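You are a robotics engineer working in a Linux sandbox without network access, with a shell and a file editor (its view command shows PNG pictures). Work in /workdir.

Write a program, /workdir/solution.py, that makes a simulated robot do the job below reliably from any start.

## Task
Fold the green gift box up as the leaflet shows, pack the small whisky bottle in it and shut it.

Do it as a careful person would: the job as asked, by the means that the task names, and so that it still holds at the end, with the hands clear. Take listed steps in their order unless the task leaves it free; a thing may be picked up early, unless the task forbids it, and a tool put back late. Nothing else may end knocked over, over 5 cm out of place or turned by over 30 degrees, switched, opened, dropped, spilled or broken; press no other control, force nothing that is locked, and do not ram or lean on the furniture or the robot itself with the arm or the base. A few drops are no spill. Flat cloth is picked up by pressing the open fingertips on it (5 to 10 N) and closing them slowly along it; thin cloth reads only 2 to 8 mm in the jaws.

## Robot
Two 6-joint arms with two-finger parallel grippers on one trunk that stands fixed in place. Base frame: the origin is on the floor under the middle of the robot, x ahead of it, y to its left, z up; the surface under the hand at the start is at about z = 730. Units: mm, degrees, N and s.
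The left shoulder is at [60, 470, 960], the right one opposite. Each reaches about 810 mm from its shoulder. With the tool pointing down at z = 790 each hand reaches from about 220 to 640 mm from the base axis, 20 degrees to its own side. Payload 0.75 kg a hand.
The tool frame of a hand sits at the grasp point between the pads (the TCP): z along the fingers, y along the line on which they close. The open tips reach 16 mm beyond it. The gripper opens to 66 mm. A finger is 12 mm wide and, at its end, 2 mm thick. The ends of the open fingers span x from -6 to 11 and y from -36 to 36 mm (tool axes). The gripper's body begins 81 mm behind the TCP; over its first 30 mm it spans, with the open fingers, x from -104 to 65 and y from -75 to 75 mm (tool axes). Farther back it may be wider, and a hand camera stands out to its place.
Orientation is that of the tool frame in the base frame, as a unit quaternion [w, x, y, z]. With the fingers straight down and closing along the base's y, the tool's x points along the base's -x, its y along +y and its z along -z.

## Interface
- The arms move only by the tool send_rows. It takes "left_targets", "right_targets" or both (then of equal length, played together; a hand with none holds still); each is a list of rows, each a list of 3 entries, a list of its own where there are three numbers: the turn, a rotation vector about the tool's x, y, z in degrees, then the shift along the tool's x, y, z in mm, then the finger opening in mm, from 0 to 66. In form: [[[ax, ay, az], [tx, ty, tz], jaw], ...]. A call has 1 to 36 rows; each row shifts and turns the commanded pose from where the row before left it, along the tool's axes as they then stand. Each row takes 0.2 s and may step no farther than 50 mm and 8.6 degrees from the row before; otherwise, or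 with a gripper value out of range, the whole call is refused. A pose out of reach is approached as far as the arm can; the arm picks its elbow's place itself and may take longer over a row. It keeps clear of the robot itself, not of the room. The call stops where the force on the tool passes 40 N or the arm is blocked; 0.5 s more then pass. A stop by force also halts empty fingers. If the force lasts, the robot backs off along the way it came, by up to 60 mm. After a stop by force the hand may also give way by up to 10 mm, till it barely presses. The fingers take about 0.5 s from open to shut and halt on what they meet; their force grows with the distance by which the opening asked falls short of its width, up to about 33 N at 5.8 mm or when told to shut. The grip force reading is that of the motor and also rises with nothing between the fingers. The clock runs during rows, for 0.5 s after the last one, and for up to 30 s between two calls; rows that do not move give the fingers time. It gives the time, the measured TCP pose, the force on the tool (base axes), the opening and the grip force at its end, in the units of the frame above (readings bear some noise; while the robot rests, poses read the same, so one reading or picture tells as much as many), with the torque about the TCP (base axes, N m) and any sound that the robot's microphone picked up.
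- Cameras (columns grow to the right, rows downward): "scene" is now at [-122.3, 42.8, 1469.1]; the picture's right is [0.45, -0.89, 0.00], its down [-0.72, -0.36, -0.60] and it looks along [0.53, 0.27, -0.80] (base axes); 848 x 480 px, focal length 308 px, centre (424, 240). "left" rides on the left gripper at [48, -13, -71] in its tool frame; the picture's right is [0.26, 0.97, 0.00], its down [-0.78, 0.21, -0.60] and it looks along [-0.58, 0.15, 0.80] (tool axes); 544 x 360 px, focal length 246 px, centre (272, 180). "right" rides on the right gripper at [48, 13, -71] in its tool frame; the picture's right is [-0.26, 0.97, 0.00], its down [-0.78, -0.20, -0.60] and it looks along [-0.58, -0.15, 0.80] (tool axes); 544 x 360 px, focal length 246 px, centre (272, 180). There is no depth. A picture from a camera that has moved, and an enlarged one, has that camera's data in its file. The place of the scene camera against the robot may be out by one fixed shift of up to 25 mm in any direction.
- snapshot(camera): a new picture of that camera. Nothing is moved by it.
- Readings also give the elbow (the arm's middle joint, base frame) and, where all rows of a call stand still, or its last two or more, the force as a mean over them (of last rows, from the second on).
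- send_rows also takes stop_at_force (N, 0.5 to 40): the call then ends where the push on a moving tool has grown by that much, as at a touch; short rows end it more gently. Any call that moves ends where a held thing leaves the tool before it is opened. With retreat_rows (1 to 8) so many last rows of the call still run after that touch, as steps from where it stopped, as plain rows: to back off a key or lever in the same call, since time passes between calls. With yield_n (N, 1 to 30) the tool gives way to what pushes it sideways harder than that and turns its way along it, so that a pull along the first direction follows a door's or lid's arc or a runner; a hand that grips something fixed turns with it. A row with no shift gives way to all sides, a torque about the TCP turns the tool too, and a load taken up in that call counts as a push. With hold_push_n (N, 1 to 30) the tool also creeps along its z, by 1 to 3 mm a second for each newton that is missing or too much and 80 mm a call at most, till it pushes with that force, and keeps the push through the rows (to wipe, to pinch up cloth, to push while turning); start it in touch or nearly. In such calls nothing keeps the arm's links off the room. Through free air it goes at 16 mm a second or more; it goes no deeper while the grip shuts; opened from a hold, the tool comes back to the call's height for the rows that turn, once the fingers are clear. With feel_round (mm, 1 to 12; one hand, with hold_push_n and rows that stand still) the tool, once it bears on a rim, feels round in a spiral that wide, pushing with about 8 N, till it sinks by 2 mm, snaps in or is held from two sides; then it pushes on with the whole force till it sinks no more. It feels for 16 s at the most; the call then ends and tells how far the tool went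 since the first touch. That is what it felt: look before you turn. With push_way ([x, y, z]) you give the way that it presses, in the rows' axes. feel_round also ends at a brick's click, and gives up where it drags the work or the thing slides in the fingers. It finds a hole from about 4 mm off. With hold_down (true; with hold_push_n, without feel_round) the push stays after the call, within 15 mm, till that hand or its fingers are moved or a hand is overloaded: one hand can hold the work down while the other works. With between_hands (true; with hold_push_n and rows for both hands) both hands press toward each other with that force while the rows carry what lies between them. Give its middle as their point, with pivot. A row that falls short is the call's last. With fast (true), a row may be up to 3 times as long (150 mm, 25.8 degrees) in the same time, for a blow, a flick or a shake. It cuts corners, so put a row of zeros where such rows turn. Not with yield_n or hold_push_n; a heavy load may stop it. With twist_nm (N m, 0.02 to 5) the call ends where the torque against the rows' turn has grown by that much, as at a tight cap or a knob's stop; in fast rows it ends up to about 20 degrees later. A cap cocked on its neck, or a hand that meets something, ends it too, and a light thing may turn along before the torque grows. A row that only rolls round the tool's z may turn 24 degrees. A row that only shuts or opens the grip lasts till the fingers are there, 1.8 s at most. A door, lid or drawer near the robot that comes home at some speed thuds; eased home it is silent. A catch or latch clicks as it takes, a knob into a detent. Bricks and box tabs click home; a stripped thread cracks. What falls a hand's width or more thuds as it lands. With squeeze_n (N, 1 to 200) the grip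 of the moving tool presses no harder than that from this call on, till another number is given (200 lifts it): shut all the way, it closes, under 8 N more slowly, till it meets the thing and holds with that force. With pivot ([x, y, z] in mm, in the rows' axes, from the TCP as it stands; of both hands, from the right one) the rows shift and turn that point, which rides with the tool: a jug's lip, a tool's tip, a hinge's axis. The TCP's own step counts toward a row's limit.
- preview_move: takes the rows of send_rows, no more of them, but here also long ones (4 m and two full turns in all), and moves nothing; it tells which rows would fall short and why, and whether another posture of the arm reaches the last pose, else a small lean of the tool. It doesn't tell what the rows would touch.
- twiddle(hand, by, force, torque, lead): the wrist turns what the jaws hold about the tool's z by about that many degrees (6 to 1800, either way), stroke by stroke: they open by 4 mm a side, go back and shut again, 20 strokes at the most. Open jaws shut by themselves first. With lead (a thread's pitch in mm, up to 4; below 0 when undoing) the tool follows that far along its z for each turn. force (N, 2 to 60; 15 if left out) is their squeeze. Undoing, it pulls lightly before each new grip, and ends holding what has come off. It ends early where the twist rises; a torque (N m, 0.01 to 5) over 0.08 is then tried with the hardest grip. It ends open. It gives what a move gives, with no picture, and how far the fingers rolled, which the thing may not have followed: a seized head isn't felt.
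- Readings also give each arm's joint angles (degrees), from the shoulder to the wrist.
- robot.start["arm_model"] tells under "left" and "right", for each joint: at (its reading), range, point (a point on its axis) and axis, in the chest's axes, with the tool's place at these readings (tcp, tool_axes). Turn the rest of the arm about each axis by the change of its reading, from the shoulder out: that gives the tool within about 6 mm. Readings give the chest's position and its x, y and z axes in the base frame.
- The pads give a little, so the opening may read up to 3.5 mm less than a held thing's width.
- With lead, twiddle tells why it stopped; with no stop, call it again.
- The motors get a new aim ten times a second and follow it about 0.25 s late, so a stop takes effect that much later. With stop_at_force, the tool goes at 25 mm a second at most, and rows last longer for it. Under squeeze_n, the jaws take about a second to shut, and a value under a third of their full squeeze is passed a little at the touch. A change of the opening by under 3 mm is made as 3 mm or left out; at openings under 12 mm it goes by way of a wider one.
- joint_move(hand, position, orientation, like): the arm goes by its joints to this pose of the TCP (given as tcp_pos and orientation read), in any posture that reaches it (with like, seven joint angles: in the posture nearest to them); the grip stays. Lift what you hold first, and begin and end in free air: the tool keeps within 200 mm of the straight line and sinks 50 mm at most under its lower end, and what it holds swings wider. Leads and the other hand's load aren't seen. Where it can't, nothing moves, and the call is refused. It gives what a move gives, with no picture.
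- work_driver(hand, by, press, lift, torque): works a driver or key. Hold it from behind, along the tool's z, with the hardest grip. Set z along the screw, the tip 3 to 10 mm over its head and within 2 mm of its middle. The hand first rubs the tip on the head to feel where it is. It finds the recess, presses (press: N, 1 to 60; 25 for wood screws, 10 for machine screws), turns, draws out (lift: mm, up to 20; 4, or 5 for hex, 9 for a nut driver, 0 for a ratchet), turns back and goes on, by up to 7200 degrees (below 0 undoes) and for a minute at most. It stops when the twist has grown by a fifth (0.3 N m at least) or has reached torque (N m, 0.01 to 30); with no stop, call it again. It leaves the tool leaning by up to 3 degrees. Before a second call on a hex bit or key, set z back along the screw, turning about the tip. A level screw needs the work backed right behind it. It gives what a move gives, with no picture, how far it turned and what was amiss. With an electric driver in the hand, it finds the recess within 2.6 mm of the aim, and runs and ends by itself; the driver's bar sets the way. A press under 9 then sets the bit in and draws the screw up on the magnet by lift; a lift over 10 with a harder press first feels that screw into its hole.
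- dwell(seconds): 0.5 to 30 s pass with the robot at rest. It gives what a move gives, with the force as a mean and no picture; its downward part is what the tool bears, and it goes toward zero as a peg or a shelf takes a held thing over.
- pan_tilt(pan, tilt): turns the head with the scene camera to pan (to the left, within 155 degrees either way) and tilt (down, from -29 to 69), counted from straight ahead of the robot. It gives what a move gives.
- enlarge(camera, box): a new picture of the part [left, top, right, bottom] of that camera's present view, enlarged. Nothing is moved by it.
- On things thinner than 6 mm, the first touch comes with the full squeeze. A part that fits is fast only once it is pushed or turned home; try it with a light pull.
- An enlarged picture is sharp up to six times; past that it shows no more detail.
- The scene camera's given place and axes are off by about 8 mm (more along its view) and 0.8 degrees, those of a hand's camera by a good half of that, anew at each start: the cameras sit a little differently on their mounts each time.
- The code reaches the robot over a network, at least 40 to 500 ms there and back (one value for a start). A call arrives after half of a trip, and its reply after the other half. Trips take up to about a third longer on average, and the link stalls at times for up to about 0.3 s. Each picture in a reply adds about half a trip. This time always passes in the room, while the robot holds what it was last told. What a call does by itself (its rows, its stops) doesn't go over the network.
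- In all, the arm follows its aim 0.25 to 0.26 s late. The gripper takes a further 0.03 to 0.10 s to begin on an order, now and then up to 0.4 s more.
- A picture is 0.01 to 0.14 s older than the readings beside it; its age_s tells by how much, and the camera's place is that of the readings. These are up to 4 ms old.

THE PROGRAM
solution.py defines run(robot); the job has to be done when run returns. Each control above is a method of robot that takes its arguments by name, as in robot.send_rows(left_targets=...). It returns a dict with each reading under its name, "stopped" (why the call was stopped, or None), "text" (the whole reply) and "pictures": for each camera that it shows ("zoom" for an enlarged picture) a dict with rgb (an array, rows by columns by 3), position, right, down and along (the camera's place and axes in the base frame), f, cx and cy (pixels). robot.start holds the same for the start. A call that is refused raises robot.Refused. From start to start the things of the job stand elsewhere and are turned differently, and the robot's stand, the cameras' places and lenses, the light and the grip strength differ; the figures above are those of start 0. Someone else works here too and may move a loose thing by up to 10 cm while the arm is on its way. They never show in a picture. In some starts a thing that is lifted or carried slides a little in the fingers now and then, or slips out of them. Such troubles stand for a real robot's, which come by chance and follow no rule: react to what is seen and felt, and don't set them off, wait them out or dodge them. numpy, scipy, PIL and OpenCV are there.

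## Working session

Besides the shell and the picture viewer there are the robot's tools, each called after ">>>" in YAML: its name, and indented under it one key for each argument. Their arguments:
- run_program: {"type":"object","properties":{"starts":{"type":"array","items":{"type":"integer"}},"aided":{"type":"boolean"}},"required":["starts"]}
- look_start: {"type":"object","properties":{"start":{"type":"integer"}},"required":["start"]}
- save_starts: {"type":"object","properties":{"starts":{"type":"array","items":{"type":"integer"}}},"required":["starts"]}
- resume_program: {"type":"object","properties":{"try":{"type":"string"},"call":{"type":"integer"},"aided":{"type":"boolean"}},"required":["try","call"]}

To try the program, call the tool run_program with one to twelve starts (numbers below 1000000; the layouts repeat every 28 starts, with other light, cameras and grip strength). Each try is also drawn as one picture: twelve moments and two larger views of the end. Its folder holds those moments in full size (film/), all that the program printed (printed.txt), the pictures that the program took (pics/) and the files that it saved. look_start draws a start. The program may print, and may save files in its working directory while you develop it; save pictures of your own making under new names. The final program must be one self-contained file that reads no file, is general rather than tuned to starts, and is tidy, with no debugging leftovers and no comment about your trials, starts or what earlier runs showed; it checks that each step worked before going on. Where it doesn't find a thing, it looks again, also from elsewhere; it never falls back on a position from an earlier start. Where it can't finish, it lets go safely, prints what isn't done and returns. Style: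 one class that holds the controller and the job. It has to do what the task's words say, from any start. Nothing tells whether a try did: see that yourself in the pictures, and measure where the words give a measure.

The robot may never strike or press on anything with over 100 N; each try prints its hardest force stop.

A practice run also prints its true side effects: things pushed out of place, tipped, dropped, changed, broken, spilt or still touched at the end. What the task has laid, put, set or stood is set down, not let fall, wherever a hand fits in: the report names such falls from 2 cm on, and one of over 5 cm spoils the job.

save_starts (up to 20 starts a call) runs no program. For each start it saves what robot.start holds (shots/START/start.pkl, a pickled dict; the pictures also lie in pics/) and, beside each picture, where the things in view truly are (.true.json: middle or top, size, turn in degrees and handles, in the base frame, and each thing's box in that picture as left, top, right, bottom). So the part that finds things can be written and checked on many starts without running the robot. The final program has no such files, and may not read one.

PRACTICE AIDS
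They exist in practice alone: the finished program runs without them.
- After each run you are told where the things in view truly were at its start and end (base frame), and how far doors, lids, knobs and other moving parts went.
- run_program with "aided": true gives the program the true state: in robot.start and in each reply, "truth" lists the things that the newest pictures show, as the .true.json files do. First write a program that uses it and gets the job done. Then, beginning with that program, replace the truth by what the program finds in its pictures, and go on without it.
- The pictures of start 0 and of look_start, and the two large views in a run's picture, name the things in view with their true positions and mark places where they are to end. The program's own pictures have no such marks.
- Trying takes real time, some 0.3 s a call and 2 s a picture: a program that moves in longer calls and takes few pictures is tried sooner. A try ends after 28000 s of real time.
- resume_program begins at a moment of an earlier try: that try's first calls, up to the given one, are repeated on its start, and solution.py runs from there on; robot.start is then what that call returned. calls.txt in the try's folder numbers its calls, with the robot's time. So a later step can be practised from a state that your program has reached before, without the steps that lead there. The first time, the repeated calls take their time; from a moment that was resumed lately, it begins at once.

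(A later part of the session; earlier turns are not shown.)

>>> run_program:
  starts: [26,9,4]
  aided: true

```text
start 26: the program ran to its end; ended at 917 s after 482 calls; force stops 0; side effects: none; picture: runs/048_start26/film.png
truly, at the start (base frame, mm): green gift box middle [465.0, -133.0, 731.0], turned -179.0 degrees; small whisky bottle middle [488.0, 171.0, 796.0], turned 177.0 degrees; green gift box inside top [465.0, -137.0, 732.0], turned -179.0 degrees; green gift box right back ear middle [367.0, -205.0, 731.0], turned to 0.0 degrees (shut 90.0, open 0.0); green gift box right lid wing middle [380.0, -279.0, 731.0], turned to 0.0 degrees (shut 90.0, open 0.0); green gift box right wall top middle [340.0, -134.0, 731.0], turned to 0.0 degrees (shut 90.0, open 0.0); green gift box right inner wall middle [317.0, -135.0, 731.0], turned to 0.0 degrees (shut 90.0, open 0.0); green gift box right outer wall middle [363.0, -134.0, 731.0], turned to -0.0 degrees (shut 90.0, open 0.0); green gift box lid middle [467.0, -276.0, 731.0], turned to -0.0 degrees (shut 90.0, open 0.0); green gift box back wall middle [466.0, -205.0, 731.0], turned to -0.0 degrees (shut 90.0, open 0.0); green gift box tuck flap middle [468.0, -343.0, 731.0], turned to -0.0 degrees (shut 90.0, open 0.0); green gift box right front ear middle [364.0, -64.0, 731.0], turned to -0.0 degrees (shut 90.0, open 0.0); brass finial middle [363.0, 330.0, 743.0], turned 90.0 degrees; green gift box left lid wing middle [555.0, -277.0, 731.0], turned to 0.0 degrees (shut 90.0, open 0.0); green gift box front wall middle [464.0, -61.0, 731.0], turned to 0.0 degrees (shut 90.0, open 0.0); green gift box left back ear middle [566.0, -202.0, 731.0], turned to 0.0 degrees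 (shut 90.0, open 0.0)
truly, at the end (base frame, mm): green gift box middle [386.0, -16.0, 731.0], turned -87.0 degrees; small whisky bottle middle [514.0, 218.0, 744.0], turned 142.0 degrees; green gift box inside top [390.0, -16.0, 732.0], turned -87.0 degrees; brass finial middle [363.0, 330.0, 743.0], turned 90.0 degrees; brass finial middle [363.0, 400.0, 743.0], turned 90.0 degrees; green gift box left inner wall middle [378.0, 132.0, 731.0], turned to 0.1 degrees (shut 90.0, open 0.0); green gift box right inner wall middle [395.0, -164.0, 731.0], turned to -0.0 degrees (shut 90.0, open 0.0); green gift box left wall top middle [379.0, 109.0, 731.0], turned to 0.6 degrees (shut 90.0, open 0.0); green gift box right wall top middle [394.0, -141.0, 731.0], turned to 0.5 degrees (shut 90.0, open 0.0); end post middle [546.0, 305.0, 753.0], turned 90.0 degrees; green gift box right front ear middle [322.0, -120.0, 731.0], turned to 0.1 degrees (shut 90.0, open 0.0); green gift box right outer wall middle [392.0, -118.0, 731.0], turned to 0.1 degrees (shut 90.0, open 0.0); green gift box left outer wall middle [380.0, 86.0, 731.0], turned to 0.2 degrees (shut 90.0, open 0.0); green gift box left front ear middle [310.0, 79.0, 731.0], turned to 0.1 degrees (shut 90.0, open 0.0); green gift box left back ear middle [451.0, 88.0, 731.0], turned to 0.1 degrees (shut 90.0, open 0.0); end post middle [546.0, 385.0, 753.0], turned 90.0 degrees
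truly, parts that move: green gift box right back ear turns from 90 (shut) to 0 (open) degrees: 0 at the start, 0 to 0.1 on the way, 0.1 at the end; green gift box right lid wing turns from 90 (shut) to 0 (open) degrees: 0 at the start, 0 to 0.2 on the way, 0.1 at the end; green gift box right wall top turns from 90 (shut) to 0 (open) degrees: 0 at the start, 0 to 0.7 on the way, 0.5 at the end; green gift box right inner wall turns from 90 (shut) to 0 (open) degrees: 0 at the start, 0 to 0 on the way, -0 at the end; green gift box right outer wall turns from 90 (shut) to 0 (open) degrees: -0 at the start, -0.1 to 0.1 on the way, 0.1 at the end; green gift box lid turns from 90 (shut) to 0 (open) degrees: -0 at the start, -0.1 to 0.1 on the way, -0 at the end; green gift box back wall turns from 90 (shut) to 0 (open) degrees: -0 at the start, -0.1 to 0.1 on the way, 0 at the end; green gift box tuck flap turns from 90 (shut) to 0 (open) degrees: -0 at the start, -0 to 0.1 on the way, 0.1 at the end

start 9: the program ran to its end; ended at 972 s after 497 calls; force stops 1, the hardest at 40 N; side effects: none; picture: runs/048_start9/film.png
truly, at the start (base frame, mm): green gift box middle [315.0, 14.0, 731.0], turned 29.0 degrees; small whisky bottle middle [399.0, 293.0, 796.0], turned 137.0 degrees; green gift box inside top [313.0, 17.0, 732.0], turned 29.0 degrees; green gift box left front ear middle [262.0, -96.0, 731.0], turned to -0.0 degrees (shut 90.0, open 0.0); green gift box left outer wall middle [226.0, -36.0, 731.0], turned to -0.0 degrees (shut 90.0, open 0.0); green gift box front wall middle [350.0, -49.0, 731.0], turned to 0.0 degrees (shut 90.0, open 0.0); green gift box left wall top middle [206.0, -47.0, 731.0], turned to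 -0.0 degrees (shut 90.0, open 0.0); green gift box left inner wall middle [186.0, -59.0, 731.0], turned to -0.0 degrees (shut 90.0, open 0.0); green gift box back wall middle [279.0, 77.0, 731.0], turned to -0.0 degrees (shut 90.0, open 0.0); green gift box right front ear middle [436.0, 1.0, 731.0], turned to -0.0 degrees (shut 90.0, open 0.0); green gift box right outer wall middle [404.0, 64.0, 731.0], turned to -0.0 degrees (shut 90.0, open 0.0); green gift box right wall top middle [424.0, 75.0, 731.0], turned to -0.0 degrees (shut 90.0, open 0.0); green gift box lid middle [245.0, 139.0, 731.0], turned to -0.0 degrees (shut 90.0, open 0.0); green gift box right back ear middle [367.0, 124.0, 731.0], turned to 0.0 degrees (shut 90.0, open 0.0); green gift box right inner wall middle [444.0, 86.0, 731.0], turned to -0.0 degrees (shut 90.0, open 0.0); green gift box right lid wing middle [320.0, 184.0, 731.0], turned to 0.0 degrees (shut 90.0, open 0.0)
truly, at the end (base frame, mm): green gift box middle [387.0, 67.0, 731.0], turned -92.0 degrees; small whisky bottle middle [552.0, 295.0, 744.0], turned -180.0 degrees; green gift box inside top [391.0, 67.0, 732.0], turned -92.0 degrees; green gift box left lid wing middle [451.0, 153.0, 825.0], turned to 1.3 degrees (shut 90.0, open 0.0); green gift box tuck flap middle [457.0, 65.0, 890.0], turned to 0.1 degrees (shut 90.0, open 0.0); green gift box left inner wall middle [392.0, 215.0, 731.0], turned to 0.1 degrees (shut 90.0, open 0.0); green gift box left front ear middle [360.0, 147.0, 751.0], turned to 88.1 degrees (shut 90.0, open 0.0); green gift box left wall top middle [391.0, 192.0, 731.0], turned to -0.1 degrees (shut 90.0, open 0.0); green gift box left back ear middle [421.0, 146.0, 753.0], turned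 to 86.0 degrees (shut 90.0, open 0.0); green gift box left outer wall middle [390.0, 169.0, 731.0], turned to 0.4 degrees (shut 90.0, open 0.0); green gift box lid middle [449.0, 65.0, 822.0], turned to -0.2 degrees (shut 90.0, open 0.0); folded red t-shirt middle [402.0, -414.0, 759.0], turned -89.0 degrees; folded red t-shirt middle [419.0, -409.0, 739.0], turned -91.0 degrees; green gift box front wall middle [336.0, 69.0, 752.0], turned to 89.5 degrees (shut 90.0, open 0.0); green gift box right lid wing middle [446.0, -22.0, 825.0], turned to -0.5 degrees (shut 90.0, open 0.0); green gift box back wall middle [440.0, 65.0, 752.0], turned to 83.4 degrees (shut 90.0, open 0.0)
truly, parts that move: green gift box left front ear turns from 90 (shut) to 0 (open) degrees: -0 at the start, -64.9 to 162.2 on the way, 88.1 at the end; green gift box left outer wall turns from 90 (shut) to 0 (open) degrees: -0 at the start, -0.1 to 3.9 on the way, 0.4 at the end; green gift box front wall turns from 90 (shut) to 0 (open) degrees: 0 at the start, 0 to 159.8 on the way, 89.5 at the end; green gift box left wall top turns from 90 (shut) to 0 (open) degrees: -0 at the start, -0.4 to 1.1 on the way, -0.1 at the end; green gift box left inner wall turns from 90 (shut) to 0 (open) degrees: -0 at the start, -0 to 0.9 on the way, 0.1 at the end; green gift box back wall turns from 90 (shut) to 0 (open) degrees: -0 at the start, -0.1 to 154.7 on the way, 83.4 at the end; green gift box right front ear turns from 90 (shut) to 0 (open) degrees: -0 at the start, -64.9 to 161.4 on the way, 89.4 at the end; green gift box right outer wall turns from 90 (shut) to 0 (open) degrees: -0 at the start, -0.1 to 90.5 on the way, 89.4 at the end

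start 4: the program ran to its end; ended at 1066 s after 535 calls; force stops 0; side effects: none; picture: runs/048_start4/film.png
truly, at the start (base frame, mm): green gift box middle [329.0, -105.0, 731.0], turned -72.0 degrees; small whisky bottle middle [407.0, 124.0, 796.0], turned -108.0 degrees; green gift box inside top [333.0, -103.0, 732.0], turned -72.0 degrees; green gift box left inner wall middle [283.0, 36.0, 731.0], turned to 0.0 degrees (shut 90.0, open 0.0); green gift box left back ear middle [365.0, 12.0, 731.0], turned to 0.0 degrees (shut 90.0, open 0.0); green gift box left wall top middle [290.0, 14.0, 731.0], turned to 0.0 degrees (shut 90.0, open 0.0); green gift box left outer wall middle [297.0, -8.0, 731.0], turned to -0.0 degrees (shut 90.0, open 0.0); green gift box left lid wing middle [440.0, 24.0, 731.0], turned to 0.0 degrees (shut 90.0, open 0.0); green gift box right wall top middle [369.0, -224.0, 731.0], turned to 0.0 degrees (shut 90.0, open 0.0); green gift box right inner wall middle [376.0, -245.0, 731.0], turned to 0.0 degrees (shut 90.0, open 0.0); green gift box right outer wall middle [361.0, -201.0, 731.0], turned to -0.0 degrees (shut 90.0, open 0.0); green gift box right front ear middle [294.0, -222.0, 731.0], turned to -0.0 degrees (shut 90.0, open 0.0); green gift box left front ear middle [231.0, -32.0, 731.0], turned to -0.0 degrees (shut 90.0, open 0.0); green gift box right back ear middle [428.0, -177.0, 731.0], turned to 0.0 degrees (shut 90.0, open 0.0); green gift box back wall middle [398.0, -82.0, 731.0], turned to -0.0 degrees (shut 90.0, open 0.0); end post middle [446.0, 305.0, 753.0], turned 90.0 degrees
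truly, at the end (base frame, mm): green gift box middle [393.0, 0.0, 731.0], turned -91.0 degrees; small whisky bottle middle [552.0, 200.0, 744.0], turned 0.0 degrees; green gift box inside top [397.0, 0.0, 732.0], turned -91.0 degrees; end post middle [446.0, 305.0, 753.0], turned 90.0 degrees; green gift box left lid wing middle [447.0, 86.0, 826.0], turned to 0.1 degrees (shut 90.0, open 0.0); green gift box right lid wing middle [443.0, -89.0, 826.0], turned to -0.5 degrees (shut 90.0, open 0.0); brass finial middle [263.0, 330.0, 743.0], turned 90.0 degrees; end post middle [446.0, 385.0, 753.0], turned 90.0 degrees; green gift box left wall top middle [395.0, 78.0, 773.0], turned to 86.8 degrees (shut 90.0, open 0.0); green gift box right wall top middle [391.0, -79.0, 773.0], turned to 95.9 degrees (shut 90.0, open 0.0); green gift box left outer wall middle [395.0, 81.0, 752.0], turned to 89.3 degrees (shut 90.0, open 0.0); green gift box left front ear middle [366.0, 79.0, 750.0], turned to 89.4 degrees (shut 90.0, open 0.0); green gift box left inner wall middle [395.0, 76.0, 753.0], turned to 92.2 degrees (shut 90.0, open 0.0); green gift box right outer wall middle [391.0, -81.0, 752.0], turned to 89.4 degrees (shut 90.0, open 0.0); green gift box tuck flap middle [445.0, -2.0, 891.0], turned to 0.0 degrees (shut 90.0, open 0.0); green gift box left back ear middle [425.0, 78.0, 751.0], turned to 89.4 degrees (shut 90.0, open 0.0)
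truly, parts that move: green gift box left inner wall turns from 90 (shut) to 0 (open) degrees: 0 at the start, 0 to 107.9 on the way, 92.2 at the end; green gift box left back ear turns from 90 (shut) to 0 (open) degrees: 0 at the start, -56.7 to 160.7 on the way, 89.4 at the end; green gift box left wall top turns from 90 (shut) to 0 (open) degrees: 0 at the start, -0.5 to 101.4 on the way, 86.8 at the end; green gift box left outer wall turns from 90 (shut) to 0 (open) degrees: -0 at the start, -1.6 to 89.7 on the way, 89.3 at the end; green gift box left lid wing turns from 90 (shut) to 0 (open) degrees: 0 at the start, 0 to 0.1 on the way, 0.1 at the end; green gift box right wall top turns from 90 (shut) to 0 (open) degrees: 0 at the start, -0.4 to 100.4 on the way, 95.9 at the end; green gift box right inner wall turns from 90 (shut) to 0 (open) degrees: 0 at the start, -0.2 to 108.2 on the way, 83.1 at the end; green gift box right outer wall turns from 90 (shut) to 0 (open) degrees: -0 at the start, -0.4 to 90.6 on the way, 89.4 at the end
```

```bash
cd /workdir; grep -v " at \[" runs/048_start26/log.txt | cut -c1-170 | head -60; echo; sed -n '/== front 0/,/== front 1/p' runs/048_start26/log.txt | cut -c1-130 | head -50
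```

```text
#4 box [ 447.  -128.1 -179.5] err [-18.5   4.7  -0.3] |  (2 looks)
#28 box [ 447.1 -128.1 -179.5] err [-18.5   4.7  -0.2] |  
cal [ 466.3 -135.5 -179.2] [11] rms max 0.9 [-0.3, 0.0, -0.6, 2.8, -0.7, 2.5] [0.5, 0.2, -0.4, -1.2, -0.3, -0.2]
#33 bottle [490.8 168.1 796.   84.3   0. ] true (488.0, 171.0, 796.0, 177.0, 0) 
#33 == laying the bottle by 0
#51 bottle [407.5 149.  745.  246.5  90. ] true (406.0, 152.0, 744.0, 156.0, 90) 
#70 bottle [553.5 200.8 745.  267.8  90. ] true (552.0, 205.0, 744.0, -180.0, 90) 
#72 box [ 466.2 -135.5 -179.2] err [ 0.7 -2.7  0. ] |  
#72 == placing the blank 0
#80 box [ 443.9    3.  -182.5] err [ 1.1 -3.3 -0.1] |  
#80 == placing the blank 1
#101 box [ 442.2   19.2 -156.1] err [ 0.2 -3.5 -0.2] |  (4 looks)
#101 == placing the blank 2
#119 box [ 399.2   -9.8 -105.1] err [ 1.  -3.4 -0. ] |  
#119 == placing the blank 3
#138 box [393.8 -20.8 -94.5] err [ 0.8 -3.3 -0. ] |  
#138 == placing the blank 4
#154 box [392.  -24.7 -91.1] err [ 0.5 -3.2  0. ] |  
#156 box [392.  -24.6 -91.1] err [ 0.2 -3.4  0.1] |  
#181 box [392.  -24.6 -91.1] err [ 0.2 -3.4  0.1] |  
cal [393.5 -24.1 -91.1] [11, 11] rms max 1.3 [-0.4, -0.2, -0.2, 2.7, -0.7, 2.4] [0.4, 0.3, -0.4, -1.2, -0.2, -0.3]
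#182 == front 0
#189 box [393.1 -24.3 -91.2] err [ 1.9 -3.  -0. ] |  
front: no finger got under the front wall
#240 box [393.6 -21.3 -89.2] err [ 1.6 -2.8 -0.1] front:2/nan lfe:1/0 rfe:1/0 |  
#240 == front 1
#247 box [393.8 -21.5 -89.3] err [ 1.8 -2.9 -0.2] |  
front: no finger got under the front wall
#319 box [392.1 -19.9 -87.5] err [ 1.6 -2.8 -0. ] front:2/nan lfe:1/0 rfe:1/0 |  
#319 == front 2
#326 box [392.3 -20.  -87.6] err [ 1.6 -2.9 -0.1] |  
front: no finger got under the front wall
#402 box [390.9 -19.3 -86.9] err [ 1.4 -2.8 -0.1] front:2/nan lfe:1/0 rfe:1/0 |  
#402 == front 3
#406 box [391.3 -19.7 -86.9] err [ 1.9 -3.1 -0. ] |  
front: no finger got under the front wall
#482 box [387.9 -19.  -86.6] err [ 1.4 -2.8 -0. ] front:2/nan lfe:1/0 rfe:1/0 |  
END FAILED raise_walls front did not come right

#182 == front 0
#188 go hold  l at [-18.3  28.    8.5] miss [-2.3  0.   2.7] E [  5.3   3.1 -22.8] w 34.7
#189 box [393.1 -24.3 -91.2] err [ 1.9 -3.  -0. ] |  
#195 go pry  r at [ 28.7 -82.   11.6] miss [-1.3  1.6  4.2] E [-0.9  0.5 -4.3] w 27.7
#196 settle pry  r at [ 30.  -83.    8.8] miss [-0.   0.6  1.4] E [-0.5  0.2 -1.6] w 27.7
#197 settle pry  r at [ 31.3 -83.7   5.8] miss [ 1.3 -0.1 -1.7] E [ 0.  -0.2  1.5] w 27.7
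#198 settle pry  r at [ 30.4 -83.    6.5] miss [ 0.4  0.6 -1. ] E [ 0.4 -0.4  1.3] w 27.7
#199 pry fold_front  r at [ 30.8 -77.7   2.2] miss [ 0.8  0.9 -0.2] E [-0.1  3.8 -0.4] w 28.6
#200 go pry  r at [ 36.4 -61.9  12.7] miss [ 6.4 16.1  0.3] E [-0.  -0.4  1.9] w 27.7
#201 go pry  r at [ 30.6 -89.1  13.1] miss [ 0.6 -0.4 -1.3] E [ 0.2 -0.1  1.3] w 27.7
#202 go pry  r at [ 30.5 -84.7   8. ] miss [ 0.5 -1.1  0.6] E [-0.8  0.7 -1.3] w 27.7
#203 pry fold_front  r at [ 32.1 -76.    2.3] miss [ 2.1  2.6 -0.2] E [-0.5  3.4 -0.5] w 28.6
#204 go pry front=9 r at [ 30.9 -73.5  10. ] miss [ 0.9  4.5 -2.4] E [1.7 1.8 4.1] w 28.3
#205 go pry front=0 r at [ 36.3 -60.2  23. ] miss [ 6.3 14.5  0.6] E [-0.4  0.3  1. ] w 27.7
#206 go pry  r at [ 30.8 -88.5  15.6] miss [0.8 0.2 1.2] E [-1.   0.5 -1.8] w 27.7
#207 go pry  r at [ 30.5 -84.7   8.1] miss [ 0.5 -1.1  0.6] E [-0.8  0.7 -1.4] w 27.7
#208 pry fold_front  r at [ 33.3 -74.4   2.3] miss [ 3.3  4.2 -0.1] E [-0.9  3.2 -0.6] w 28.6
#209 go pry  r at [ 35.  -63.   13.6] miss [ 5.  15.   1.2] E [ 0.1 -0.   1. ] w 27.7
#210 go pry  r at [ 30.6 -89.4  12.7] miss [ 0.6 -0.8 -1.8] E [ 0.3 -0.2  1.8] w 27.7
#211 go pry  r at [ 29.6 -84.6   8.4] miss [-0.4 -1.   0.9] E [-0.4  0.6 -1.3] w 27.7
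#212 pry fold_front  r at [ 33.5 -74.    2.3] miss [ 3.5  4.7 -0.1] E [-0.9  3.  -0.6] w 28.3
#213 go pry front=10 r at [ 33.2 -73.3   8.9] miss [ 3.2  4.7 -3.5] E [0.9 1.9 4.5] w 28.6
#214 go pry front=0 r at [ 37.  -62.   22.7] miss [ 7.  12.6  0.2] E [-1.1  1.1  0.6] w 27.7
#215 go pry  r at [ 31.2 -89.6  14.8] miss [ 1.2 -1.   0.4] E [-1.1  0.8 -1.4] w 27.7
#216 go pry  r at [ 31.3 -86.8   7.6] miss [ 1.3 -3.2  0.2] E [-1.6  1.6 -2. ] w 27.7
#217 settle pry  r at [ 30.8 -83.7   6.4] miss [ 0.8 -0.1 -1.1] E [ 0.  -0.1  1. ] w 27.7
#218 pry fold_front  r at [ 34.  -73.5   2.3] miss [ 4.   5.1 -0.1] E [-1.   3.  -0.7] w 28.6
#219 go pry  r at [ 36.2 -62.4  14.2] miss [ 6.2 15.7  1.8] E [-0.7  0.2 -0.1] w 27.7
#220 go pry  r at [ 30.7 -89.5  13.7] miss [ 0.7 -0.8 -0.7] E [-0.3  0.2  0.3] w 27.7
#221 go pry  r at [ 30.1 -84.6   7.7] miss [ 0.1 -1.   0.3] E [-0.4  0.5 -0.7] w 27.7
#222 pry fold_front  r at [ 33.6 -73.3   2. ] miss [ 3.6  5.3 -0.4] E [-0.6  2.7 -0. ] w 28.3
#223 go pry  r at [ 35. -63.  15.] miss [ 5.  15.   2.5] E [-0.5  0.4 -0.6] w 27.7
#224 go pry  r at [ 31.9 -90.1  13.1] miss [ 1.9 -1.5 -1.4] E [-0.8  0.5  0.4] w 27.7
#225 go pry  r at [ 30.5 -84.5   8. ] miss [ 0.5 -0.9  0.5] E [-0.8  0.6 -1.3] w 27.7
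#226 pry fold_front  r at [ 33.7 -73.1   2.1] miss [ 3.7  5.5 -0.3] E [-0.7  2.7 -0.2] w 28.0
#227 go pry  r at [ 35.4 -63.6  14.2] miss [ 5.4 14.4  1.8] E [-0.6  0.5 -0.2] w 27.7
#228 go pry  r at [ 33.2 -90.8  12. ] miss [ 3.2 -2.2 -2.4] E [-1.2  0.8  0.9] w 27.7
#229 go pry  r at [ 31.5 -85.1   6.3] miss [ 1.5 -1.5 -1.1] E [-0.7  0.5  0.3] w 27.7
#230 settle pry  r at [ 30.2 -84.7   6.9] miss [ 0.2 -1.  -0.6] E [-0.1  0.2  0.3] w 27.7
#231 pry fold_front  r at [ 34.4 -72.5   2.4] miss [ 4.4  6.1 -0. ] E [-1.1  2.7 -0.7] w 28.6
#232 go pry  r at [ 34.8 -62.4  15.5] miss [ 4.8 15.7  3. ] E [-0.5  0.3 -1. ] w 27.7
#233 go pry  r at [ 35.3 -90.7  12.6] miss [ 5.3 -2.1 -1.8] E [-2.7  1.4 -0.9] w 27.7
front: no finger got under the front wall
#240 box [393.6 -21.3 -89.2] err [ 1.6 -2.8 -0.1] front:2/nan lfe:1/0 rfe:1/0 |  
#240 == front 1
```

```bash
cd /workdir && grep -v " at \[" runs/048_start9/log.txt | sed -n '/placing the blank 0/,$p' | cut -c1-190; echo;  grep -v " at \[" runs/048_start4/log.txt | sed -n '/placing the blank 0/,$p' | cut -c1-190
```

```text
#74 == placing the blank 0
#83 box [407.6  22.9  29.7] err [-4.4  1.5 -0.1] |  
#83 == placing the blank 1
#101 box [383.7  24.9 -18.7] err [-4.8  1.4 -0.2] |  
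#101 == placing the blank 2
#118 box [356.3  55.  -77.7] err [-4.7  1.2 -0.4] |  
#118 == placing the blank 3
#132 box [362.4  64.1 -87.4] err [-4.6  1.  -0.1] |  
#134 box [362.4  64.1 -87.4] err [-4.2  1.1 -0. ] |  
#159 box [362.4  64.2 -87.4] err [-4.2  1.2 -0. ] |  
cal [364.5  64.6 -87.3] [11, 11] rms max 0.9 [0.8, 0.1, 0.1, -2.7, 0.6, -2.1] [-0.4, 0.1, -0.4, 2.1, 0.5, 0.8]
#160 == front 0
#167 box [364.3  64.4 -87.4] err [-2.7  1.5 -0.1] |  
#207 box [367.1  63.3 -86.5] err [-1.9  1.6  0.1] front:91/88 lfe:-32/-34 rfe:-33/nan |  
#207 == back 0
  !! stopped 220 stopped in row 5 (left hand): the force on the tool passed its limit at 40 N (the readings are from after the stop); the commanded pose is now the measured one
back: stopped in row 5 (left hand): the force on the tool passed its limit at 40 N (the readings are from after the stop); the commanded pose is now the measured one
#227 box [371.4  63.3 -86.2] err [-2.3  1.7 -0.1] back:-1/-0 lid:2/nan front:88/88 |  
#227 == back 1
#251 box [373.2  59.6 -86.3] err [-1.6  1.7  0.2] back:48/nan lid:-13/0 front:91/88 |  
#251 == back 0
#259 box [373.2  59.5 -86.2] err [-1.8  1.6  0.1] |  
#277 box [373.8  57.8 -86.6] err [-2.1  1.6  0.1] back:87/86 lid:-1/1 front:89/nan lbe:-12/-12 rbe:-12/nan |  
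#277 == sliding the box 0
#288 box [387.5  69.1 -89.6] err [-2.1  1.7  0.1] |  
#288 == right front ear and right back ear 0
#293 box [387.4  68.9 -89.6] err [-2.1  1.6  0.1] |  
#308 box [388.   68.9 -89.5] err [-1.9  1.6  0. ] |  
#324 box [389.1  67.  -89.7] err [-2.1  1.7 -0.1] rfe:95/nan rbe:84/nan front:80/82 back:86/85 |  
#324 == left front ear and left back ear 0
#333 box [388.6  67.2 -89.5] err [-2.1  1.7  0. ] |  
#346 box [388.3  67.2 -89.3] err [-1.9  1.6 -0.1] |  
#357 box [391.4  69.  -90. ] err [-2.3  1.8  0.1] lfe:90/88 lbe:88/86 front:83/84 back:87/86 |  
#357 == the right side wall 0
#395 box [391.8  67.  -91.1] err [-2.1  1.7 -0.1] ro:52/nan rt:30/44 ri:87/nan |  
#395 == the right side wall 1
#429 box [388.4  67.5 -91.4] err [-2.2  1.4  0.1] ro:90/nan rt:28/nan ri:92/nan |  
#429 == the right side wall 2
#463 box [386.9  67.8 -91.4] err [-1.9  1.6  0.1] ro:90/nan rt:28/nan ri:92/nan |  
#463 == the right side wall 3
#497 box [384.9  68.7 -91.7] err [-2.1  1.5  0.2] ro:90/nan rt:28/nan ri:92/nan |  
END FAILED roll_sides the right side wall did not come right

#77 == placing the blank 0
#89 box [356.8 -46.7 -72.6] err [-3.5 -0.2  0.2] |  
#89 == placing the blank 1
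#110 box [362.7 -34.4 -86.4] err [-3.6 -0.4  0.3] |  
#110 == placing the blank 2
#127 box [360.  -31.5 -89. ] err [-3.5 -0.3  0.3] |  
#129 box [360.  -31.5 -89. ] err [-2.2 -0.3 -0.3] |  
#153 box [360.  -31.4 -89. ] err [-2.2 -0.2 -0.3] |  
cal [361.2 -31.9 -89. ] [11, 11] rms max 1.3 [-0.7, 0.1, -0.7, 2.6, 1.7, -2.2] [0.6, -0.1, 0.3, -1.4, -0.0, -4.1]
#154 == front 0
#161 box [361.1 -32.2 -89.1] err [-2.6 -1.   0.2] |  
#200 box [362.  -32.8 -88.3] err [-3.  -1.   0.3] front:8/nan lfe:1/nan rfe:1/0 |  
#200 == front 1
#207 box [362.1 -32.8 -88.4] err [-2.8 -0.9  0.3] |  
#231 box [365.1 -33.2 -87.7] err [-1.7 -0.7  0.3] front:90/nan lfe:-35/-36 rfe:-36/-36 |  
#231 == back 0
#257 box [365.1 -35.4 -88.9] err [-2.9 -1.2  1.1] back:53/nan lid:-11/nan front:90/nan |  
#257 == back 0
#264 box [365.  -35.4 -89. ] err [-1.6 -0.8  0.3] |  
#284 box [ 324.8  -41.7 -103.5] err [-1.  -1.1  0.1] back:56/nan lid:-1/1 front:90/nan lbe:-3/nan rbe:2/3 |  (4 looks)
#284 == back 1
#290 box [ 324.9  -41.8 -103.5] err [-1.5 -1.1  0.1] |  
#308 box [ 325.9  -43.1 -103.3] err [-0.9 -1.4  0.3] back:94/nan lid:-2/0 front:85/nan lbe:-31/nan rbe:-22/-22 | rbe=-22 
#308 == sliding the box 0
#321 box [381.8 -30.4 -89.7] err [-1.2 -1.1  0.3] |  
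#321 == right front ear and right back ear 0
#330 box [381.8 -30.3 -89.7] err [-1.5 -1.   0.4] |  
#345 box [382.2 -30.7 -89.7] err [-1.7 -1.1  0.2] |  
#363 box [380.2 -32.6 -90.6] err [-1.9 -1.3  0.1] rfe:85/84 rbe:89/87 front:80/nan back:87/nan |  
#363 == left front ear and left back ear 0
#372 box [379.9 -32.2 -90.5] err [-2.1 -0.9  0. ] |  
#387 box [380.7 -32.  -90.7] err [-2.1 -0.9  0.2] |  
#404 box [380.8 -31.9 -91. ] err [-2.  -0.7  0.3] lfe:88/nan lbe:84/nan front:85/nan back:89/nan |  
#404 == the right side wall 0
  !! 422 heard: click
#429 box [379.7 -33.1 -91.3] err [-18.9   1.4  12.8] ro:88/89 rt:27/87 ri:90/92 |  
#429 == the left side wall 0
#464 box [381.3 -41.9 -87.2] err [-4.7 -0.7  2.8] lo:88/nan lt:17/nan li:95/nan |  
#464 == the left side wall 1
  !! 481 heard: click
#489 box [389.  -51.6 -86.7] err [ 9.9  0.9 -8.1] lo:88/nan lt:25/nan li:92/nan |  
#489 == sliding the box 0
#502 box [398.    0.6 -92.3] err [-1.5 -1.   0.2] |  
#502 == sliding the box 1
#515 box [394.9  -0.6 -93.8] err [-1.7 -1.   0.2] |  
#515 == sliding the box 2
#525 box [387.8  -1.6 -91. ] err [-1.7 -1.1  0.1] |  
#525 == sliding the box 3
#535 box [391.7  -1.1 -91.2] err [-1.3 -0.6  0.2] |  
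END FAILED fold_lid_flaps sliding the box did not come right
```

```bash
cd /workdir && sed -n '/#207 == back 0/,/#277 box/p' runs/048_start9/log.txt | cut -c1-130; echo; sed -n '/#257 == back 0/,/#308 box/p' runs/048_start4/log.txt | cut -c1-130; grep -h "go hold" runs/048_start*/log.txt | awk '{print $1,$4,$0}' | sed 's/.*\(#[0-9]*\) go hold/\1/' | grep -v "w 12" | cut -c1-110
```

```text
#207 == back 0
#211 set_jaw pinch  l at [-14.3 -50.4  13.5] miss [ 0.7  0.4 -0.3] E [-2.1 -0.9  2. ] w 0.8
#212 go lift_back front=81 l at [-17.4 -50.7  54.2] miss [-2.4  0.1 -4.6] E [-2.  -1.   4.7] w 0.8
#217 go lift_back  r at [ 65.7 112.6  16.5] miss [2.  2.8 0.1] E [-0.  -0.6  0.1] w 34.3
#218 go lift_back front=93 l at [-14.8 -50.2  15.9] miss [0.2 0.5 2.1] E [ 2.7  1.  -3.7] w 0.8
#219 set_jaw lift_back front=88 l at [-13.9 -49.1  14.9] miss [1.1 1.7 1.1] E [-1.7 -1.1  0.8] w 23.8
  !! stopped 220 stopped in row 5 (left hand): the force on the tool passed its limit at 40 N (the readings are from after the sto
back: stopped in row 5 (left hand): the force on the tool passed its limit at 40 N (the readings are from after the stop); the com
#227 box [371.4  63.3 -86.2] err [-2.3  1.7 -0.1] back:-1/-0 lid:2/nan front:88/88 |  
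#227 == back 1
#233 set_jaw pinch  l at [-15.  -50.2  14. ] miss [-0.   1.3  0.2] E [-0.6 -0.6  0.4] w 0.8
#234 go lift_back front=81 l at [-16.9 -51.7  54.4] miss [-1.9 -0.2 -4.3] E [-2.4 -1.1  4.8] w 0.8
#240 go lift_back  r at [ 75.  118.4  14.9] miss [11.3  8.6 -1.5] E [-5.   1.5 -1.8] w 34.0
#241 go lift_back front=92 l at [-13.8 -51.7  15.7] miss [ 1.2 -0.2  2. ] E [ 1.   0.5 -2.2] w 0.8
#242 set_jaw lift_back front=88 l at [-13.4 -50.7  14.2] miss [1.6 0.7 0.5] E [-3.  -1.3  2.2] w 23.8
#243 go lift_back back=7 rw=6 l at [-16.7 -50.    6.9] miss [-1.7  1.5  3.4] E [  7.8   2.8 -26.8] w 22.7
#244 lift_back back=88 r at [83.9 36.1 51.3] miss [ 8.4  6.  -5.6] E [-1.9 -0.8  1.6] w 34.3
#245 lift_back back=41 rw=2 r at [67.7 88.1 40.8] miss [ 2.6 -0.8 -3.1] E [-1.6  1.   0.3] w 34.3
#251 box [373.2  59.6 -86.3] err [-1.6  1.7  0.2] back:48/nan lid:-13/0 front:91/88 |  
#251 == back 0
#258 go hold back=37 l at [-149.3   -0.1    7.3] miss [-2.3 -0.1  1.5] E [  4.2   2.  -19.9] w 60.2
#259 box [373.2  59.5 -86.2] err [-1.8  1.6  0.1] |  
#265 bend_back back=144 lbe=-5 rbe=-5 rw=-0 r at [42.8 25.  21.2] miss [7.8 6.5 4.5] E [ -5.1  -0.7 -11. ] w 0.0
#266 go bear back=146 lbe=-8 rbe=-8 r at [42.4 24.5 20. ] miss [7.4 6.  3.3] E [ -4.4  -2.  -12.8] w 0.0
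#267 go bear back=148 lbe=-13 rbe=-13 r at [42.5 23.6 18.8] miss [7.5 5.2 2.1] E [ -4.3  -3.  -15. ] w 0.0
#268 go bear lbe=-18 rbe=-18 r at [42.7 23.2 18. ] miss [7.7 4.8 1.3] E [ -4.2  -3.9 -17. ] w 0.0
#269 go bear lbe=-24 rbe=-24 r at [42.2 22.5 17.2] miss [7.2 4.  0.5] E [ -3.8  -4.6 -18.3] w 0.0
#270 go bear back=155 lbe=-29 rbe=-29 r at [42.5 22.  16.2] miss [ 7.5  3.5 -0.5] E [ -3.6  -5.  -18.9] w 0.0
#271 bend_back back=87 lbe=-12 rbe=-12 r at [61.4 68.3 43.2] miss [-3.9 -1.5  2.6] E [ 1.  -0.1 -0.4] w 0.0
#277 box [373.8  57.8 -86.6] err [-2.1  1.6  0.1] back:87/86 lid:-1/1 front:89/nan lbe:-12/-12 rbe:-12/nan |  

#257 == back 0
#263 go hold  l at [-149.2    0.3    8.4] miss [-2.2  0.3  2.6] E [  5.6   2.8 -21.3] w 60.1
#264 box [365.  -35.4 -89. ] err [-1.6 -0.8  0.3] |  
#270 bend_back back=107 lid=4 rw=4 r at [48.6  0.5  5.9] miss [ 13.6 -18.  -10.8] E [-8.4  5.6 -6.4] w 0.0
#271 go bear  r at [46.9  0.9  6.2] miss [ 11.9 -17.5 -10.5] E [-7.3  6.1 -2.9] w 0.0
#272 go bear  r at [44.5  1.7  9.3] miss [  9.5 -16.8  -7.4] E [-7.2  7.1 -2. ] w 0.0
#273 go bear back=101 r at [41.  13.7 15.6] miss [ 6.  -4.8 -1. ] E [-4.7  4.3 -0.5] w 0.0
#274 go bear  r at [38.8 16.8 17.8] miss [ 3.8 -1.7  1.1] E [-3.5  3.7  1. ] w 0.0
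#275 bend_back back=57 lid=1 rw=2 r at [72.2 55.7 34.3] miss [  6.9 -14.   -6.4] E [-5.5  6.2 -1.6] w 0.0
#284 box [ 324.8  -41.7 -103.5] err [-1.  -1.1  0.1] back:56/nan lid:-1/1 front:90/nan lbe:-3/nan rbe:2/3 |  (4 looks)
#284 == back 1
#289 go hold back=54 l at [-149.2   -0.2    8.4] miss [-2.2 -0.2  2.6] E [  3.4   2.4 -19.5] w 60.1
#290 box [ 324.9  -41.8 -103.5] err [-1.5 -1.1  0.1] |  
#296 bend_back back=149 lbe=-11 rbe=-11 rw=-1 r at [40.9 24.2 19.4] miss [5.9 6.5 4.4] E [ -9.6  -1.6 -16.5] w 0.0
#297 go bear back=151 lbe=-20 rbe=-20 r at [41.1 23.3 18.1] miss [6.1 5.6 3.2] E [ -8.9  -2.4 -17.9] w 0.0
#298 go bear back=154 lbe=-27 rbe=-27 r at [41.  22.7 17. ] miss [6. 5. 2.] E [ -7.9  -3.4 -19.1] w 0.0
#299 go bear back=156 lbe=-34 rbe=-34 r at [41.  22.1 16. ] miss [6.  4.4 1. ] E [ -7.   -4.1 -19.9] w 0.0
#300 go bear back=158 lbe=-44 lid=-2 rbe=-44 r at [41.  21.5 15. ] miss [6.  3.8 0. ] E [ -6.2  -4.6 -20. ] w 0.0
#301 go bear back=162 lbe=-57 lid=-7 rbe=-57 r at [41.  21.  13.7] miss [ 6.   3.3 -1.3] E [ -5.2  -4.9 -18.9] w 0.0
#302 bend_back back=93 lbe=-30 lid=0 rbe=-26 r at [71.8 59.4 38.1] miss [  6.4 -10.3  -2.5] E [-8.1  4.3 -4.3] w 0.0
#308 box [ 325.9  -43.1 -103.3] err [-0.9 -1.4  0.3] back:94/nan lid:-2/0 front:85/nan lbe:-31/nan rbe:-22/-22 | rbe=-22 
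#89  r at [ 49.3 169.4   5.2] miss [1.8 1.  1. ] E [ -2.1  -2.6 -12.9] w 11.8
#110  r at [65.6 84.   4.9] miss [2.7 1.1 0.7] E [ -3.6  -1.9 -12.7] w 11.8
#129  r at [107.   53.4   5.1] miss [ 2.9 -2.4  0.9] E [ -4.5   2.2 -13.7] w 11.8
#145  r at [107.4  44.8   4.9] miss [ 2.5 -1.4  0.7] E [ -3.2   2.2 -12.6] w 11.8
#188  l at [-18.3  28.    8.5] miss [-2.3  0.   2.7] E [  5.3   3.1 -22.8] w 34.7
#246  l at [-17.7  26.8   8.2] miss [-1.7 -1.2  2.4] E [  5.6   3.4 -23. ] w 34.7
#325  l at [-16.7  27.2   8.5] miss [-0.7 -0.8  2.7] E [  4.4   2.5 -22.3] w 35.0
#405  l at [-17.9  27.3   8.4] miss [-1.9 -0.7  2.6] E [  6.3   3.4 -23.4] w 35.0
#160  l at [-19.6  29.5   7.8] miss [-3.6  1.5  1.9] E [  7.1   3.1 -23.5] w 34.2
#206  l at [-18.3  28.    7.8] miss [-2.3  0.   2. ] E [  6.2   3.  -23. ] w 34.4
#263  l at [-149.2    0.3    8.4] miss [-2.2  0.3  2.6] E [  5.6   2.8 -21.3] w 60.1
#289 back=54 l at [-149.2   -0.2    8.4] miss [-2.2 -0.2  2.6] E [  3.4   2.4 -19.5] w 60.1
#329  l at [-150.2   -0.8    6.1] miss [-3.2 -0.8  1.7] E [  5.    2.9 -22. ] w 66.1
#371  r at [149.7  -3.7   4.9] miss [ 2.7 -3.7  0.5] E [ -4.6   3.7 -21.5] w 66.1
#166  l at [-18.3  28.7   7.7] miss [-2.3  0.7  1.9] E [  4.7   2.3 -22.7] w 34.6
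#258 back=37 l at [-149.3   -0.1    7.3] miss [-2.3 -0.1  1.5] E [  4.2   2.  -19.9] w 60.2
#292  l at [-148.7   -0.8    5.5] miss [-1.7 -0.8  1. ] E [  2.7   1.9 -20. ] w 65.9
#332  r at [151.8  -2.7   5.5] miss [ 4.8 -2.7  1.1] E [ -6.7   4.2 -23. ] w 65.9
```

```bash
cd /workdir && sed -n '/#357 == the right/,/#429 box/p' runs/048_start9/log.txt | cut -c1-130; echo; sed -n '/#404 == the right/,/#489 box/p' runs/048_start4/log.txt | cut -c1-130
```

```text
#357 == the right side wall 0
#363 set_jaw pinch front=90 l at [-14.8 -54.   13.4] miss [ 0.2 -1.3 -0.3] E [ 0.2  0.5 -0.1] w 0.8
#364 go roll_side back=81 front=68 l at [-15.7 -56.4  53.9] miss [-0.7 -3.7 -3.8] E [-0.8  0.4  3. ] w 0.8
#370 go roll_side  r at [161.1  -7.1   1.1] miss [ 5.3 -2.1 -2.9] E [-5.8  3.4 -2.9] w 0.0
#371 go roll_side front=89 ri=3 ro=5 rt=4 l at [-18.6 -51.4  13.4] miss [-3.6  1.3 -0.3] E [ 4.3  1.6 -6.2] w 0.8
#372 roll_side back=83 rbe=89 rfe=89 ri=86 ro=89 rt=83 r at [78.9 -8.4  6.3] miss [ 6.9 -3.4 -5.7] E [-3.   2.  -2.3] w 27.0
#373 go bear ri=88 r at [79.8 -7.3  7. ] miss [ 7.8 -2.3 -5. ] E [-3.5  2.1  0.1] w 26.7
#374 go bear ri=77 rt=74 r at [69.2 -4.3 17.2] miss [-2.8  0.7  5.2] E [-0.4  0.8 -0.3] w 26.7
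#375 go bear  r at [67.7 -4.7 17.4] miss [-4.3  0.3  5.4] E [ 0.2  0.5 -3. ] w 25.9
#376 go bear ri=84 rt=80 r at [75.6 -6.6  6.1] miss [ 3.6 -1.6 -5.9] E [-0.1 -0.3  0.2] w 25.4
#377 go bear  r at [75.9 -6.3  6.4] miss [ 3.9 -1.3 -5.6] E [-0.3 -0.2  3. ] w 25.9
#378 roll_side ri=109 rt=72 r at [79.6 -7.4  7.5] miss [ 1.6 -2.4 -4.5] E [ 0.2 -0.1  2.6] w 5.1
#379 roll_side ri=104 rt=76 r at [79.5 -8.1  5.6] miss [ 1.5 -3.1 -1.4] E [-1.5  1.6 -9.7] w 5.9
#380 roll_side ri=99 rt=69 r at [79.9 -5.8  6.6] miss [ 5.9 -0.8 -5.4] E [-1.4  0.4  2.1] w 24.3
#381 roll_side ri=110 r at [79.9 -6.8  7.8] miss [ 1.9 -1.8 -4.2] E [ 0.1 -0.2  2.4] w 5.1
#382 roll_side ri=106 rt=75 r at [80.2 -7.8  5.6] miss [ 2.2 -2.8 -1.4] E [ -1.8   1.7 -10. ] w 5.9
#383 roll_side ri=97 rt=70 r at [78.9 -5.4  7.2] miss [ 4.9 -0.4 -4.8] E [-1.   0.   2.1] w 24.3
#384 roll_side ri=108 rt=72 r at [80.3 -6.5  7.6] miss [ 2.3 -1.5 -4.4] E [ 0.1 -0.3  2.5] w 5.1
#385 roll_side ri=105 rt=75 r at [80.6 -7.9  5.6] miss [ 2.6 -2.9 -1.4] E [ -2.1   1.9 -10.2] w 6.2
#386 roll_side ri=98 rt=68 r at [79.2 -5.8  7.2] miss [ 5.2 -0.8 -4.8] E [-1.3  0.3  1.8] w 24.3
#387 roll_side ri=109 rt=71 r at [80.4 -5.7  8.4] miss [ 2.4 -0.7 -3.6] E [-0.  -0.3  2.1] w 5.1
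#388 roll_side ri=104 rt=76 r at [80.4 -6.9  5.5] miss [ 2.4 -1.9 -1.5] E [-1.6  1.3 -9.6] w 6.2
#389 roll_side ri=98 rt=68 r at [78.6 -6.5  7. ] miss [ 4.6 -1.5 -5. ] E [-1.1  0.4  2. ] w 24.3
#392 set_jaw release rbe=82 rfe=86 ri=64 ro=52 rt=44 l at [-13.7 -49.6  13. ] miss [ 1.3  3.1 -0.7] E [-5.  -3.2  4.8] w 25.9
#395 box [391.8  67.  -91.1] err [-2.1  1.7 -0.1] ro:52/nan rt:30/44 ri:87/nan |  
#395 == the right side wall 1
#399 set_jaw pinch  l at [-15.3 -52.   12.6] miss [-0.3  0.7 -1.1] E [-1.2 -0.9  1.9] w 0.8
#405 go roll_side  l at [-15.8 -52.6  12.3] miss [-0.8  0.1 -1.4] E [-0.6 -0.4 -1.5] w 0.8
#406 roll_side rbe=89 rfe=89 ri=98 ro=88 rt=65 r at [ 76.6 -10.2   6. ] miss [ 4.6 -5.2 -6. ] E [-2.1  1.8 -1.6] w 26.5
#407 go bear  r at [76.2 -8.8  7.8] miss [ 4.2 -3.8 -4.2] E [-2.2  1.8  0.4] w 26.2
#408 go bear ri=90 rt=60 r at [69.1 -3.8 16.7] miss [-2.9  1.2  4.7] E [0.1 0.3 0.3] w 26.2
#409 go bear  r at [69.2 -3.6 16.6] miss [-2.8  1.4  4.6] E [ 0.1  0.2 -2.5] w 26.2
#410 go bear  r at [69.3 -3.9 16.2] miss [-2.7  1.1  4.2] E [ 0.1  0.2 -5.4] w 26.2
#411 go bear  r at [69.7 -6.1 15.2] miss [-2.3 -1.1  3.2] E [-0.4  1.  -8.4] w 26.2
#412 roll_side ri=108 ro=90 rt=72 r at [76.2 -4.6 15.1] miss [-1.8  0.4  3.1] E [-0.2  0.5 -2. ] w 5.1
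#413 roll_side ri=99 rt=82 r at [76.6 -6.4  5.6] miss [-1.4 -1.4 -1.4] E [ 1.1 -0.5 -7.5] w 6.2
#414 roll_side rt=79 r at [76.6 -5.8  7.7] miss [ 2.6 -0.8 -4.3] E [ 0.1 -0.4  2.5] w 24.3
#415 roll_side  r at [77.7 -6.6  8.6] miss [-0.3 -1.6 -3.4] E [ 1.3 -0.8  2.8] w 5.1
#416 roll_side  r at [78.1 -7.9  5.8] miss [ 0.1 -2.9 -1.2] E [-0.6  1.  -9.1] w 6.2
#417 roll_side  r at [76.8 -6.4  7.5] miss [ 2.8 -1.4 -4.5] E [-0.2 -0.2  2.4] w 24.3
#418 roll_side  r at [78.2 -6.8  8.7] miss [ 0.2 -1.8 -3.3] E [ 0.8 -0.5  2.4] w 5.1
#419 roll_side  r at [78.3 -8.5  5.5] miss [ 0.3 -3.5 -1.5] E [-0.8  1.2 -9.1] w 6.2
#420 roll_side  r at [77.6 -6.   7.4] miss [ 3.6 -1.  -4.6] E [-0.4 -0.1  2.3] w 24.3
#421 roll_side  r at [78.7 -6.4  8.5] miss [ 0.7 -1.4 -3.5] E [ 0.8 -0.6  2.5] w 5.4
#422 roll_side ri=97 rt=84 r at [78.1 -6.3  5.5] miss [ 0.1 -1.3 -1.5] E [ 0.1  0.1 -8.1] w 6.2
#423 roll_side rt=82 r at [77.2 -5.4  7.5] miss [ 3.2 -0.4 -4.5] E [-0.  -0.5  2.7] w 24.3
#426 set_jaw release  l at [-17.4 -53.7  12.5] miss [-2.4 -1.  -1.2] E [ 2.8  1.4 -1.5] w 25.9
#429 box [388.4  67.5 -91.4] err [-2.2  1.4  0.1] ro:90/nan rt:28/nan ri:92/nan |  

#404 == the right side wall 0
#408 set_jaw pinch front=90 l at [-14.2 -51.9  14.4] miss [0.8 0.2 0.7] E [-0.9 -0.4  0.2] w 0.7
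#409 go roll_side front=66 l at [-15.9 -52.6  56.8] miss [-0.9 -0.5 -1. ] E [ 0.9  0.4 -0. ] w 0.7
#415 go roll_side  r at [159.7  -8.5   1.8] miss [ 3.9 -3.5 -2.2] E [-4.3  2.9 -2.3] w 0.0
#416 go roll_side front=90 ri=4 ro=6 rt=5 l at [-17.4 -52.2  14.4] miss [-2.4 -0.1  0.7] E [ 5.4  2.3 -7.1] w 0.7
#417 roll_side rbe=89 rfe=89 ri=61 ro=89 rt=100 r at [ 74.5 -13.2   9.8] miss [ 2.5 -8.2 -2.2] E [-3.8  5.7 -6.5] w 25.9
#418 go bear  r at [ 74.9 -13.5   9.7] miss [ 2.9 -8.5 -2.3] E [-4.   5.9 -5.2] w 25.7
#419 go bear  r at [ 74.8 -13.1   9.8] miss [ 2.8 -8.1 -2.2] E [-3.9  5.7 -3.4] w 25.7
#420 go bear  r at [ 74.9 -12.6  10.3] miss [ 2.9 -7.6 -1.7] E [-4.   5.7 -2.4] w 25.7
#421 roll_side ri=108 rt=72 r at [ 79.1 -10.8  11.5] miss [ 1.1 -5.8 -0.5] E [-2.9  4.5 -3.7] w 5.2
  !! 422 heard: click
#422 roll_side ri=92 rt=88 r at [ 78.9 -10.1   5.7] miss [ 0.9 -5.1 -1.3] E [ -2.    3.4 -11. ] w 6.1
#423 roll_side  r at [76.3 -9.8 10.5] miss [ 2.3 -4.8 -1.5] E [-2.6  3.6 -2.2] w 24.1
#426 set_jaw release  l at [-14.3 -53.   13. ] miss [ 0.7 -0.9 -0.7] E [-1.6 -0.5  1.4] w 25.7
#429 box [379.7 -33.1 -91.3] err [-18.9   1.4  12.8] ro:88/89 rt:27/87 ri:90/92 |  
#429 == the left side wall 0
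#437 set_jaw pinch ri=89 rt=90 r at [ 17.3 -50.8  12.5] miss [ 2.3  0.2 -1.3] E [-2.2  0.8 -0.8] w 1.1
#438 go roll_side  r at [ 23.1 -54.2  52.7] miss [ 8.1 -3.2 -5.1] E [-10.5   4.7  -4. ] w 0.7
#444 go roll_side  l at [-156.1   -4.5    3.8] miss [-0.4  0.5 -0.2] E [-0.1 -0.2  0.2] w 0.0
#445 go roll_side li=3 lo=5 lt=3 r at [ 21.  -52.9  12.1] miss [ 6.  -1.9 -1.7] E [-10.1   4.6  -9.7] w 0.7
#446 roll_side lbe=89 lfe=90 li=59 lo=90 lt=101 l at [-71.4  -8.2  10.6] miss [ 0.6 -3.2 -1.4] E [ 0.3  1.  -2.8] w 26.6
#447 roll_side li=108 lt=72 l at [-75.1  -6.4  11.5] miss [ 2.9 -1.4 -0.5] E [-1.5 -0.6  1.4] w 5.2
#448 roll_side li=96 lt=85 l at [-75.3  -7.7   5.7] miss [ 2.7 -2.7 -1.3] E [-1.1 -0.1 -7.6] w 6.1
#449 roll_side  l at [-77.1  -7.6   8.8] miss [-3.1 -2.6 -3.2] E [1.3 1.1 0.8] w 24.1
#450 roll_side  l at [-76.3  -7.8   9.3] miss [ 1.7 -2.8 -2.7] E [-1.3 -0.4  2.5] w 5.2
#451 roll_side  l at [-76.3  -7.9   5.8] miss [ 1.7 -2.9 -1.2] E [-0.5  0.5 -8.3] w 6.1
#452 roll_side  l at [-78.8  -5.1   8.2] miss [-4.8 -0.1 -3.8] E [1.  0.  1.8] w 24.1
#453 roll_side  l at [-77.3  -6.1   9.2] miss [ 0.7 -1.1 -2.8] E [-1.4 -1.1  3.1] w 5.2
#454 roll_side  l at [-77.8  -7.3   5.5] miss [ 0.2 -2.3 -1.5] E [ 0.1  0.6 -8.4] w 6.1
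#455 roll_side  l at [-77.9  -4.6   9.1] miss [-3.9  0.4 -2.9] E [ 0.7 -0.2  1.5] w 24.1
#456 roll_side  l at [-77.9  -5.8   9.3] miss [ 0.1 -0.8 -2.7] E [-1.2 -1.   2.8] w 5.2
#457 roll_side  l at [-78.   -6.    5.8] miss [-0.  -1.  -1.2] E [-0.2 -0.1 -8.1] w 6.1
#458 roll_side  l at [-77.9  -4.6   8.7] miss [-3.9  0.4 -3.3] E [ 0.6 -0.3  1.9] w 24.1
#461 set_jaw release  r at [ 17.6 -54.3   8.4] miss [ 2.6 -3.3 -5.4] E [0.2 0.4 3.6] w 25.7
#464 box [381.3 -41.9 -87.2] err [-4.7 -0.7  2.8] lo:88/nan lt:17/nan li:95/nan |  
#464 == the left side wall 1
#472 set_jaw pinch ri=86 rt=93 r at [ 16.3 -50.2  13.6] miss [ 1.3  0.8 -0.2] E [-1.2  0.3 -0.7] w 1.3
#477 go roll_side  r at [ 16.5 -49.8  13.5] miss [ 1.5  1.2 -0.3] E [-1.   0.1 -3.5] w 1.3
#478 roll_side  l at [-75.9  -6.5   9.6] miss [-3.9 -1.5 -2.4] E [ 1.9  1.1 -3.1] w 27.4
#479 go bear  l at [-76.3  -6.7   9.5] miss [-4.3 -1.7 -2.5] E [ 2.1  1.3 -1.6] w 27.4
#480 go bear  l at [-76.1  -6.2  10.7] miss [-4.1 -1.2 -1.3] E [ 2.4  1.5 -0.8] w 27.4
  !! 481 heard: click
#481 roll_side  l at [-76.6  -6.1  11.1] miss [ 1.4 -1.1 -0.9] E [-1.  -0.4  1.2] w 5.4
#482 roll_side  l at [-77.2  -6.1   9.2] miss [ 0.8 -1.1  2.2] E [  1.    1.2 -11.5] w 6.3
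#483 roll_side  l at [-75.   -5.7  10.5] miss [-1.  -0.7 -1.5] E [0.2 0.1 0.7] w 24.5
#486 set_jaw release  r at [ 17.5 -52.4   9.6] miss [ 2.5 -1.4 -4.2] E [ 0.2 -0.   2.9] w 25.9
#489 box [389.  -51.6 -86.7] err [ 9.9  0.9 -8.1] lo:88/nan lt:25/nan li:92/nan |  
```

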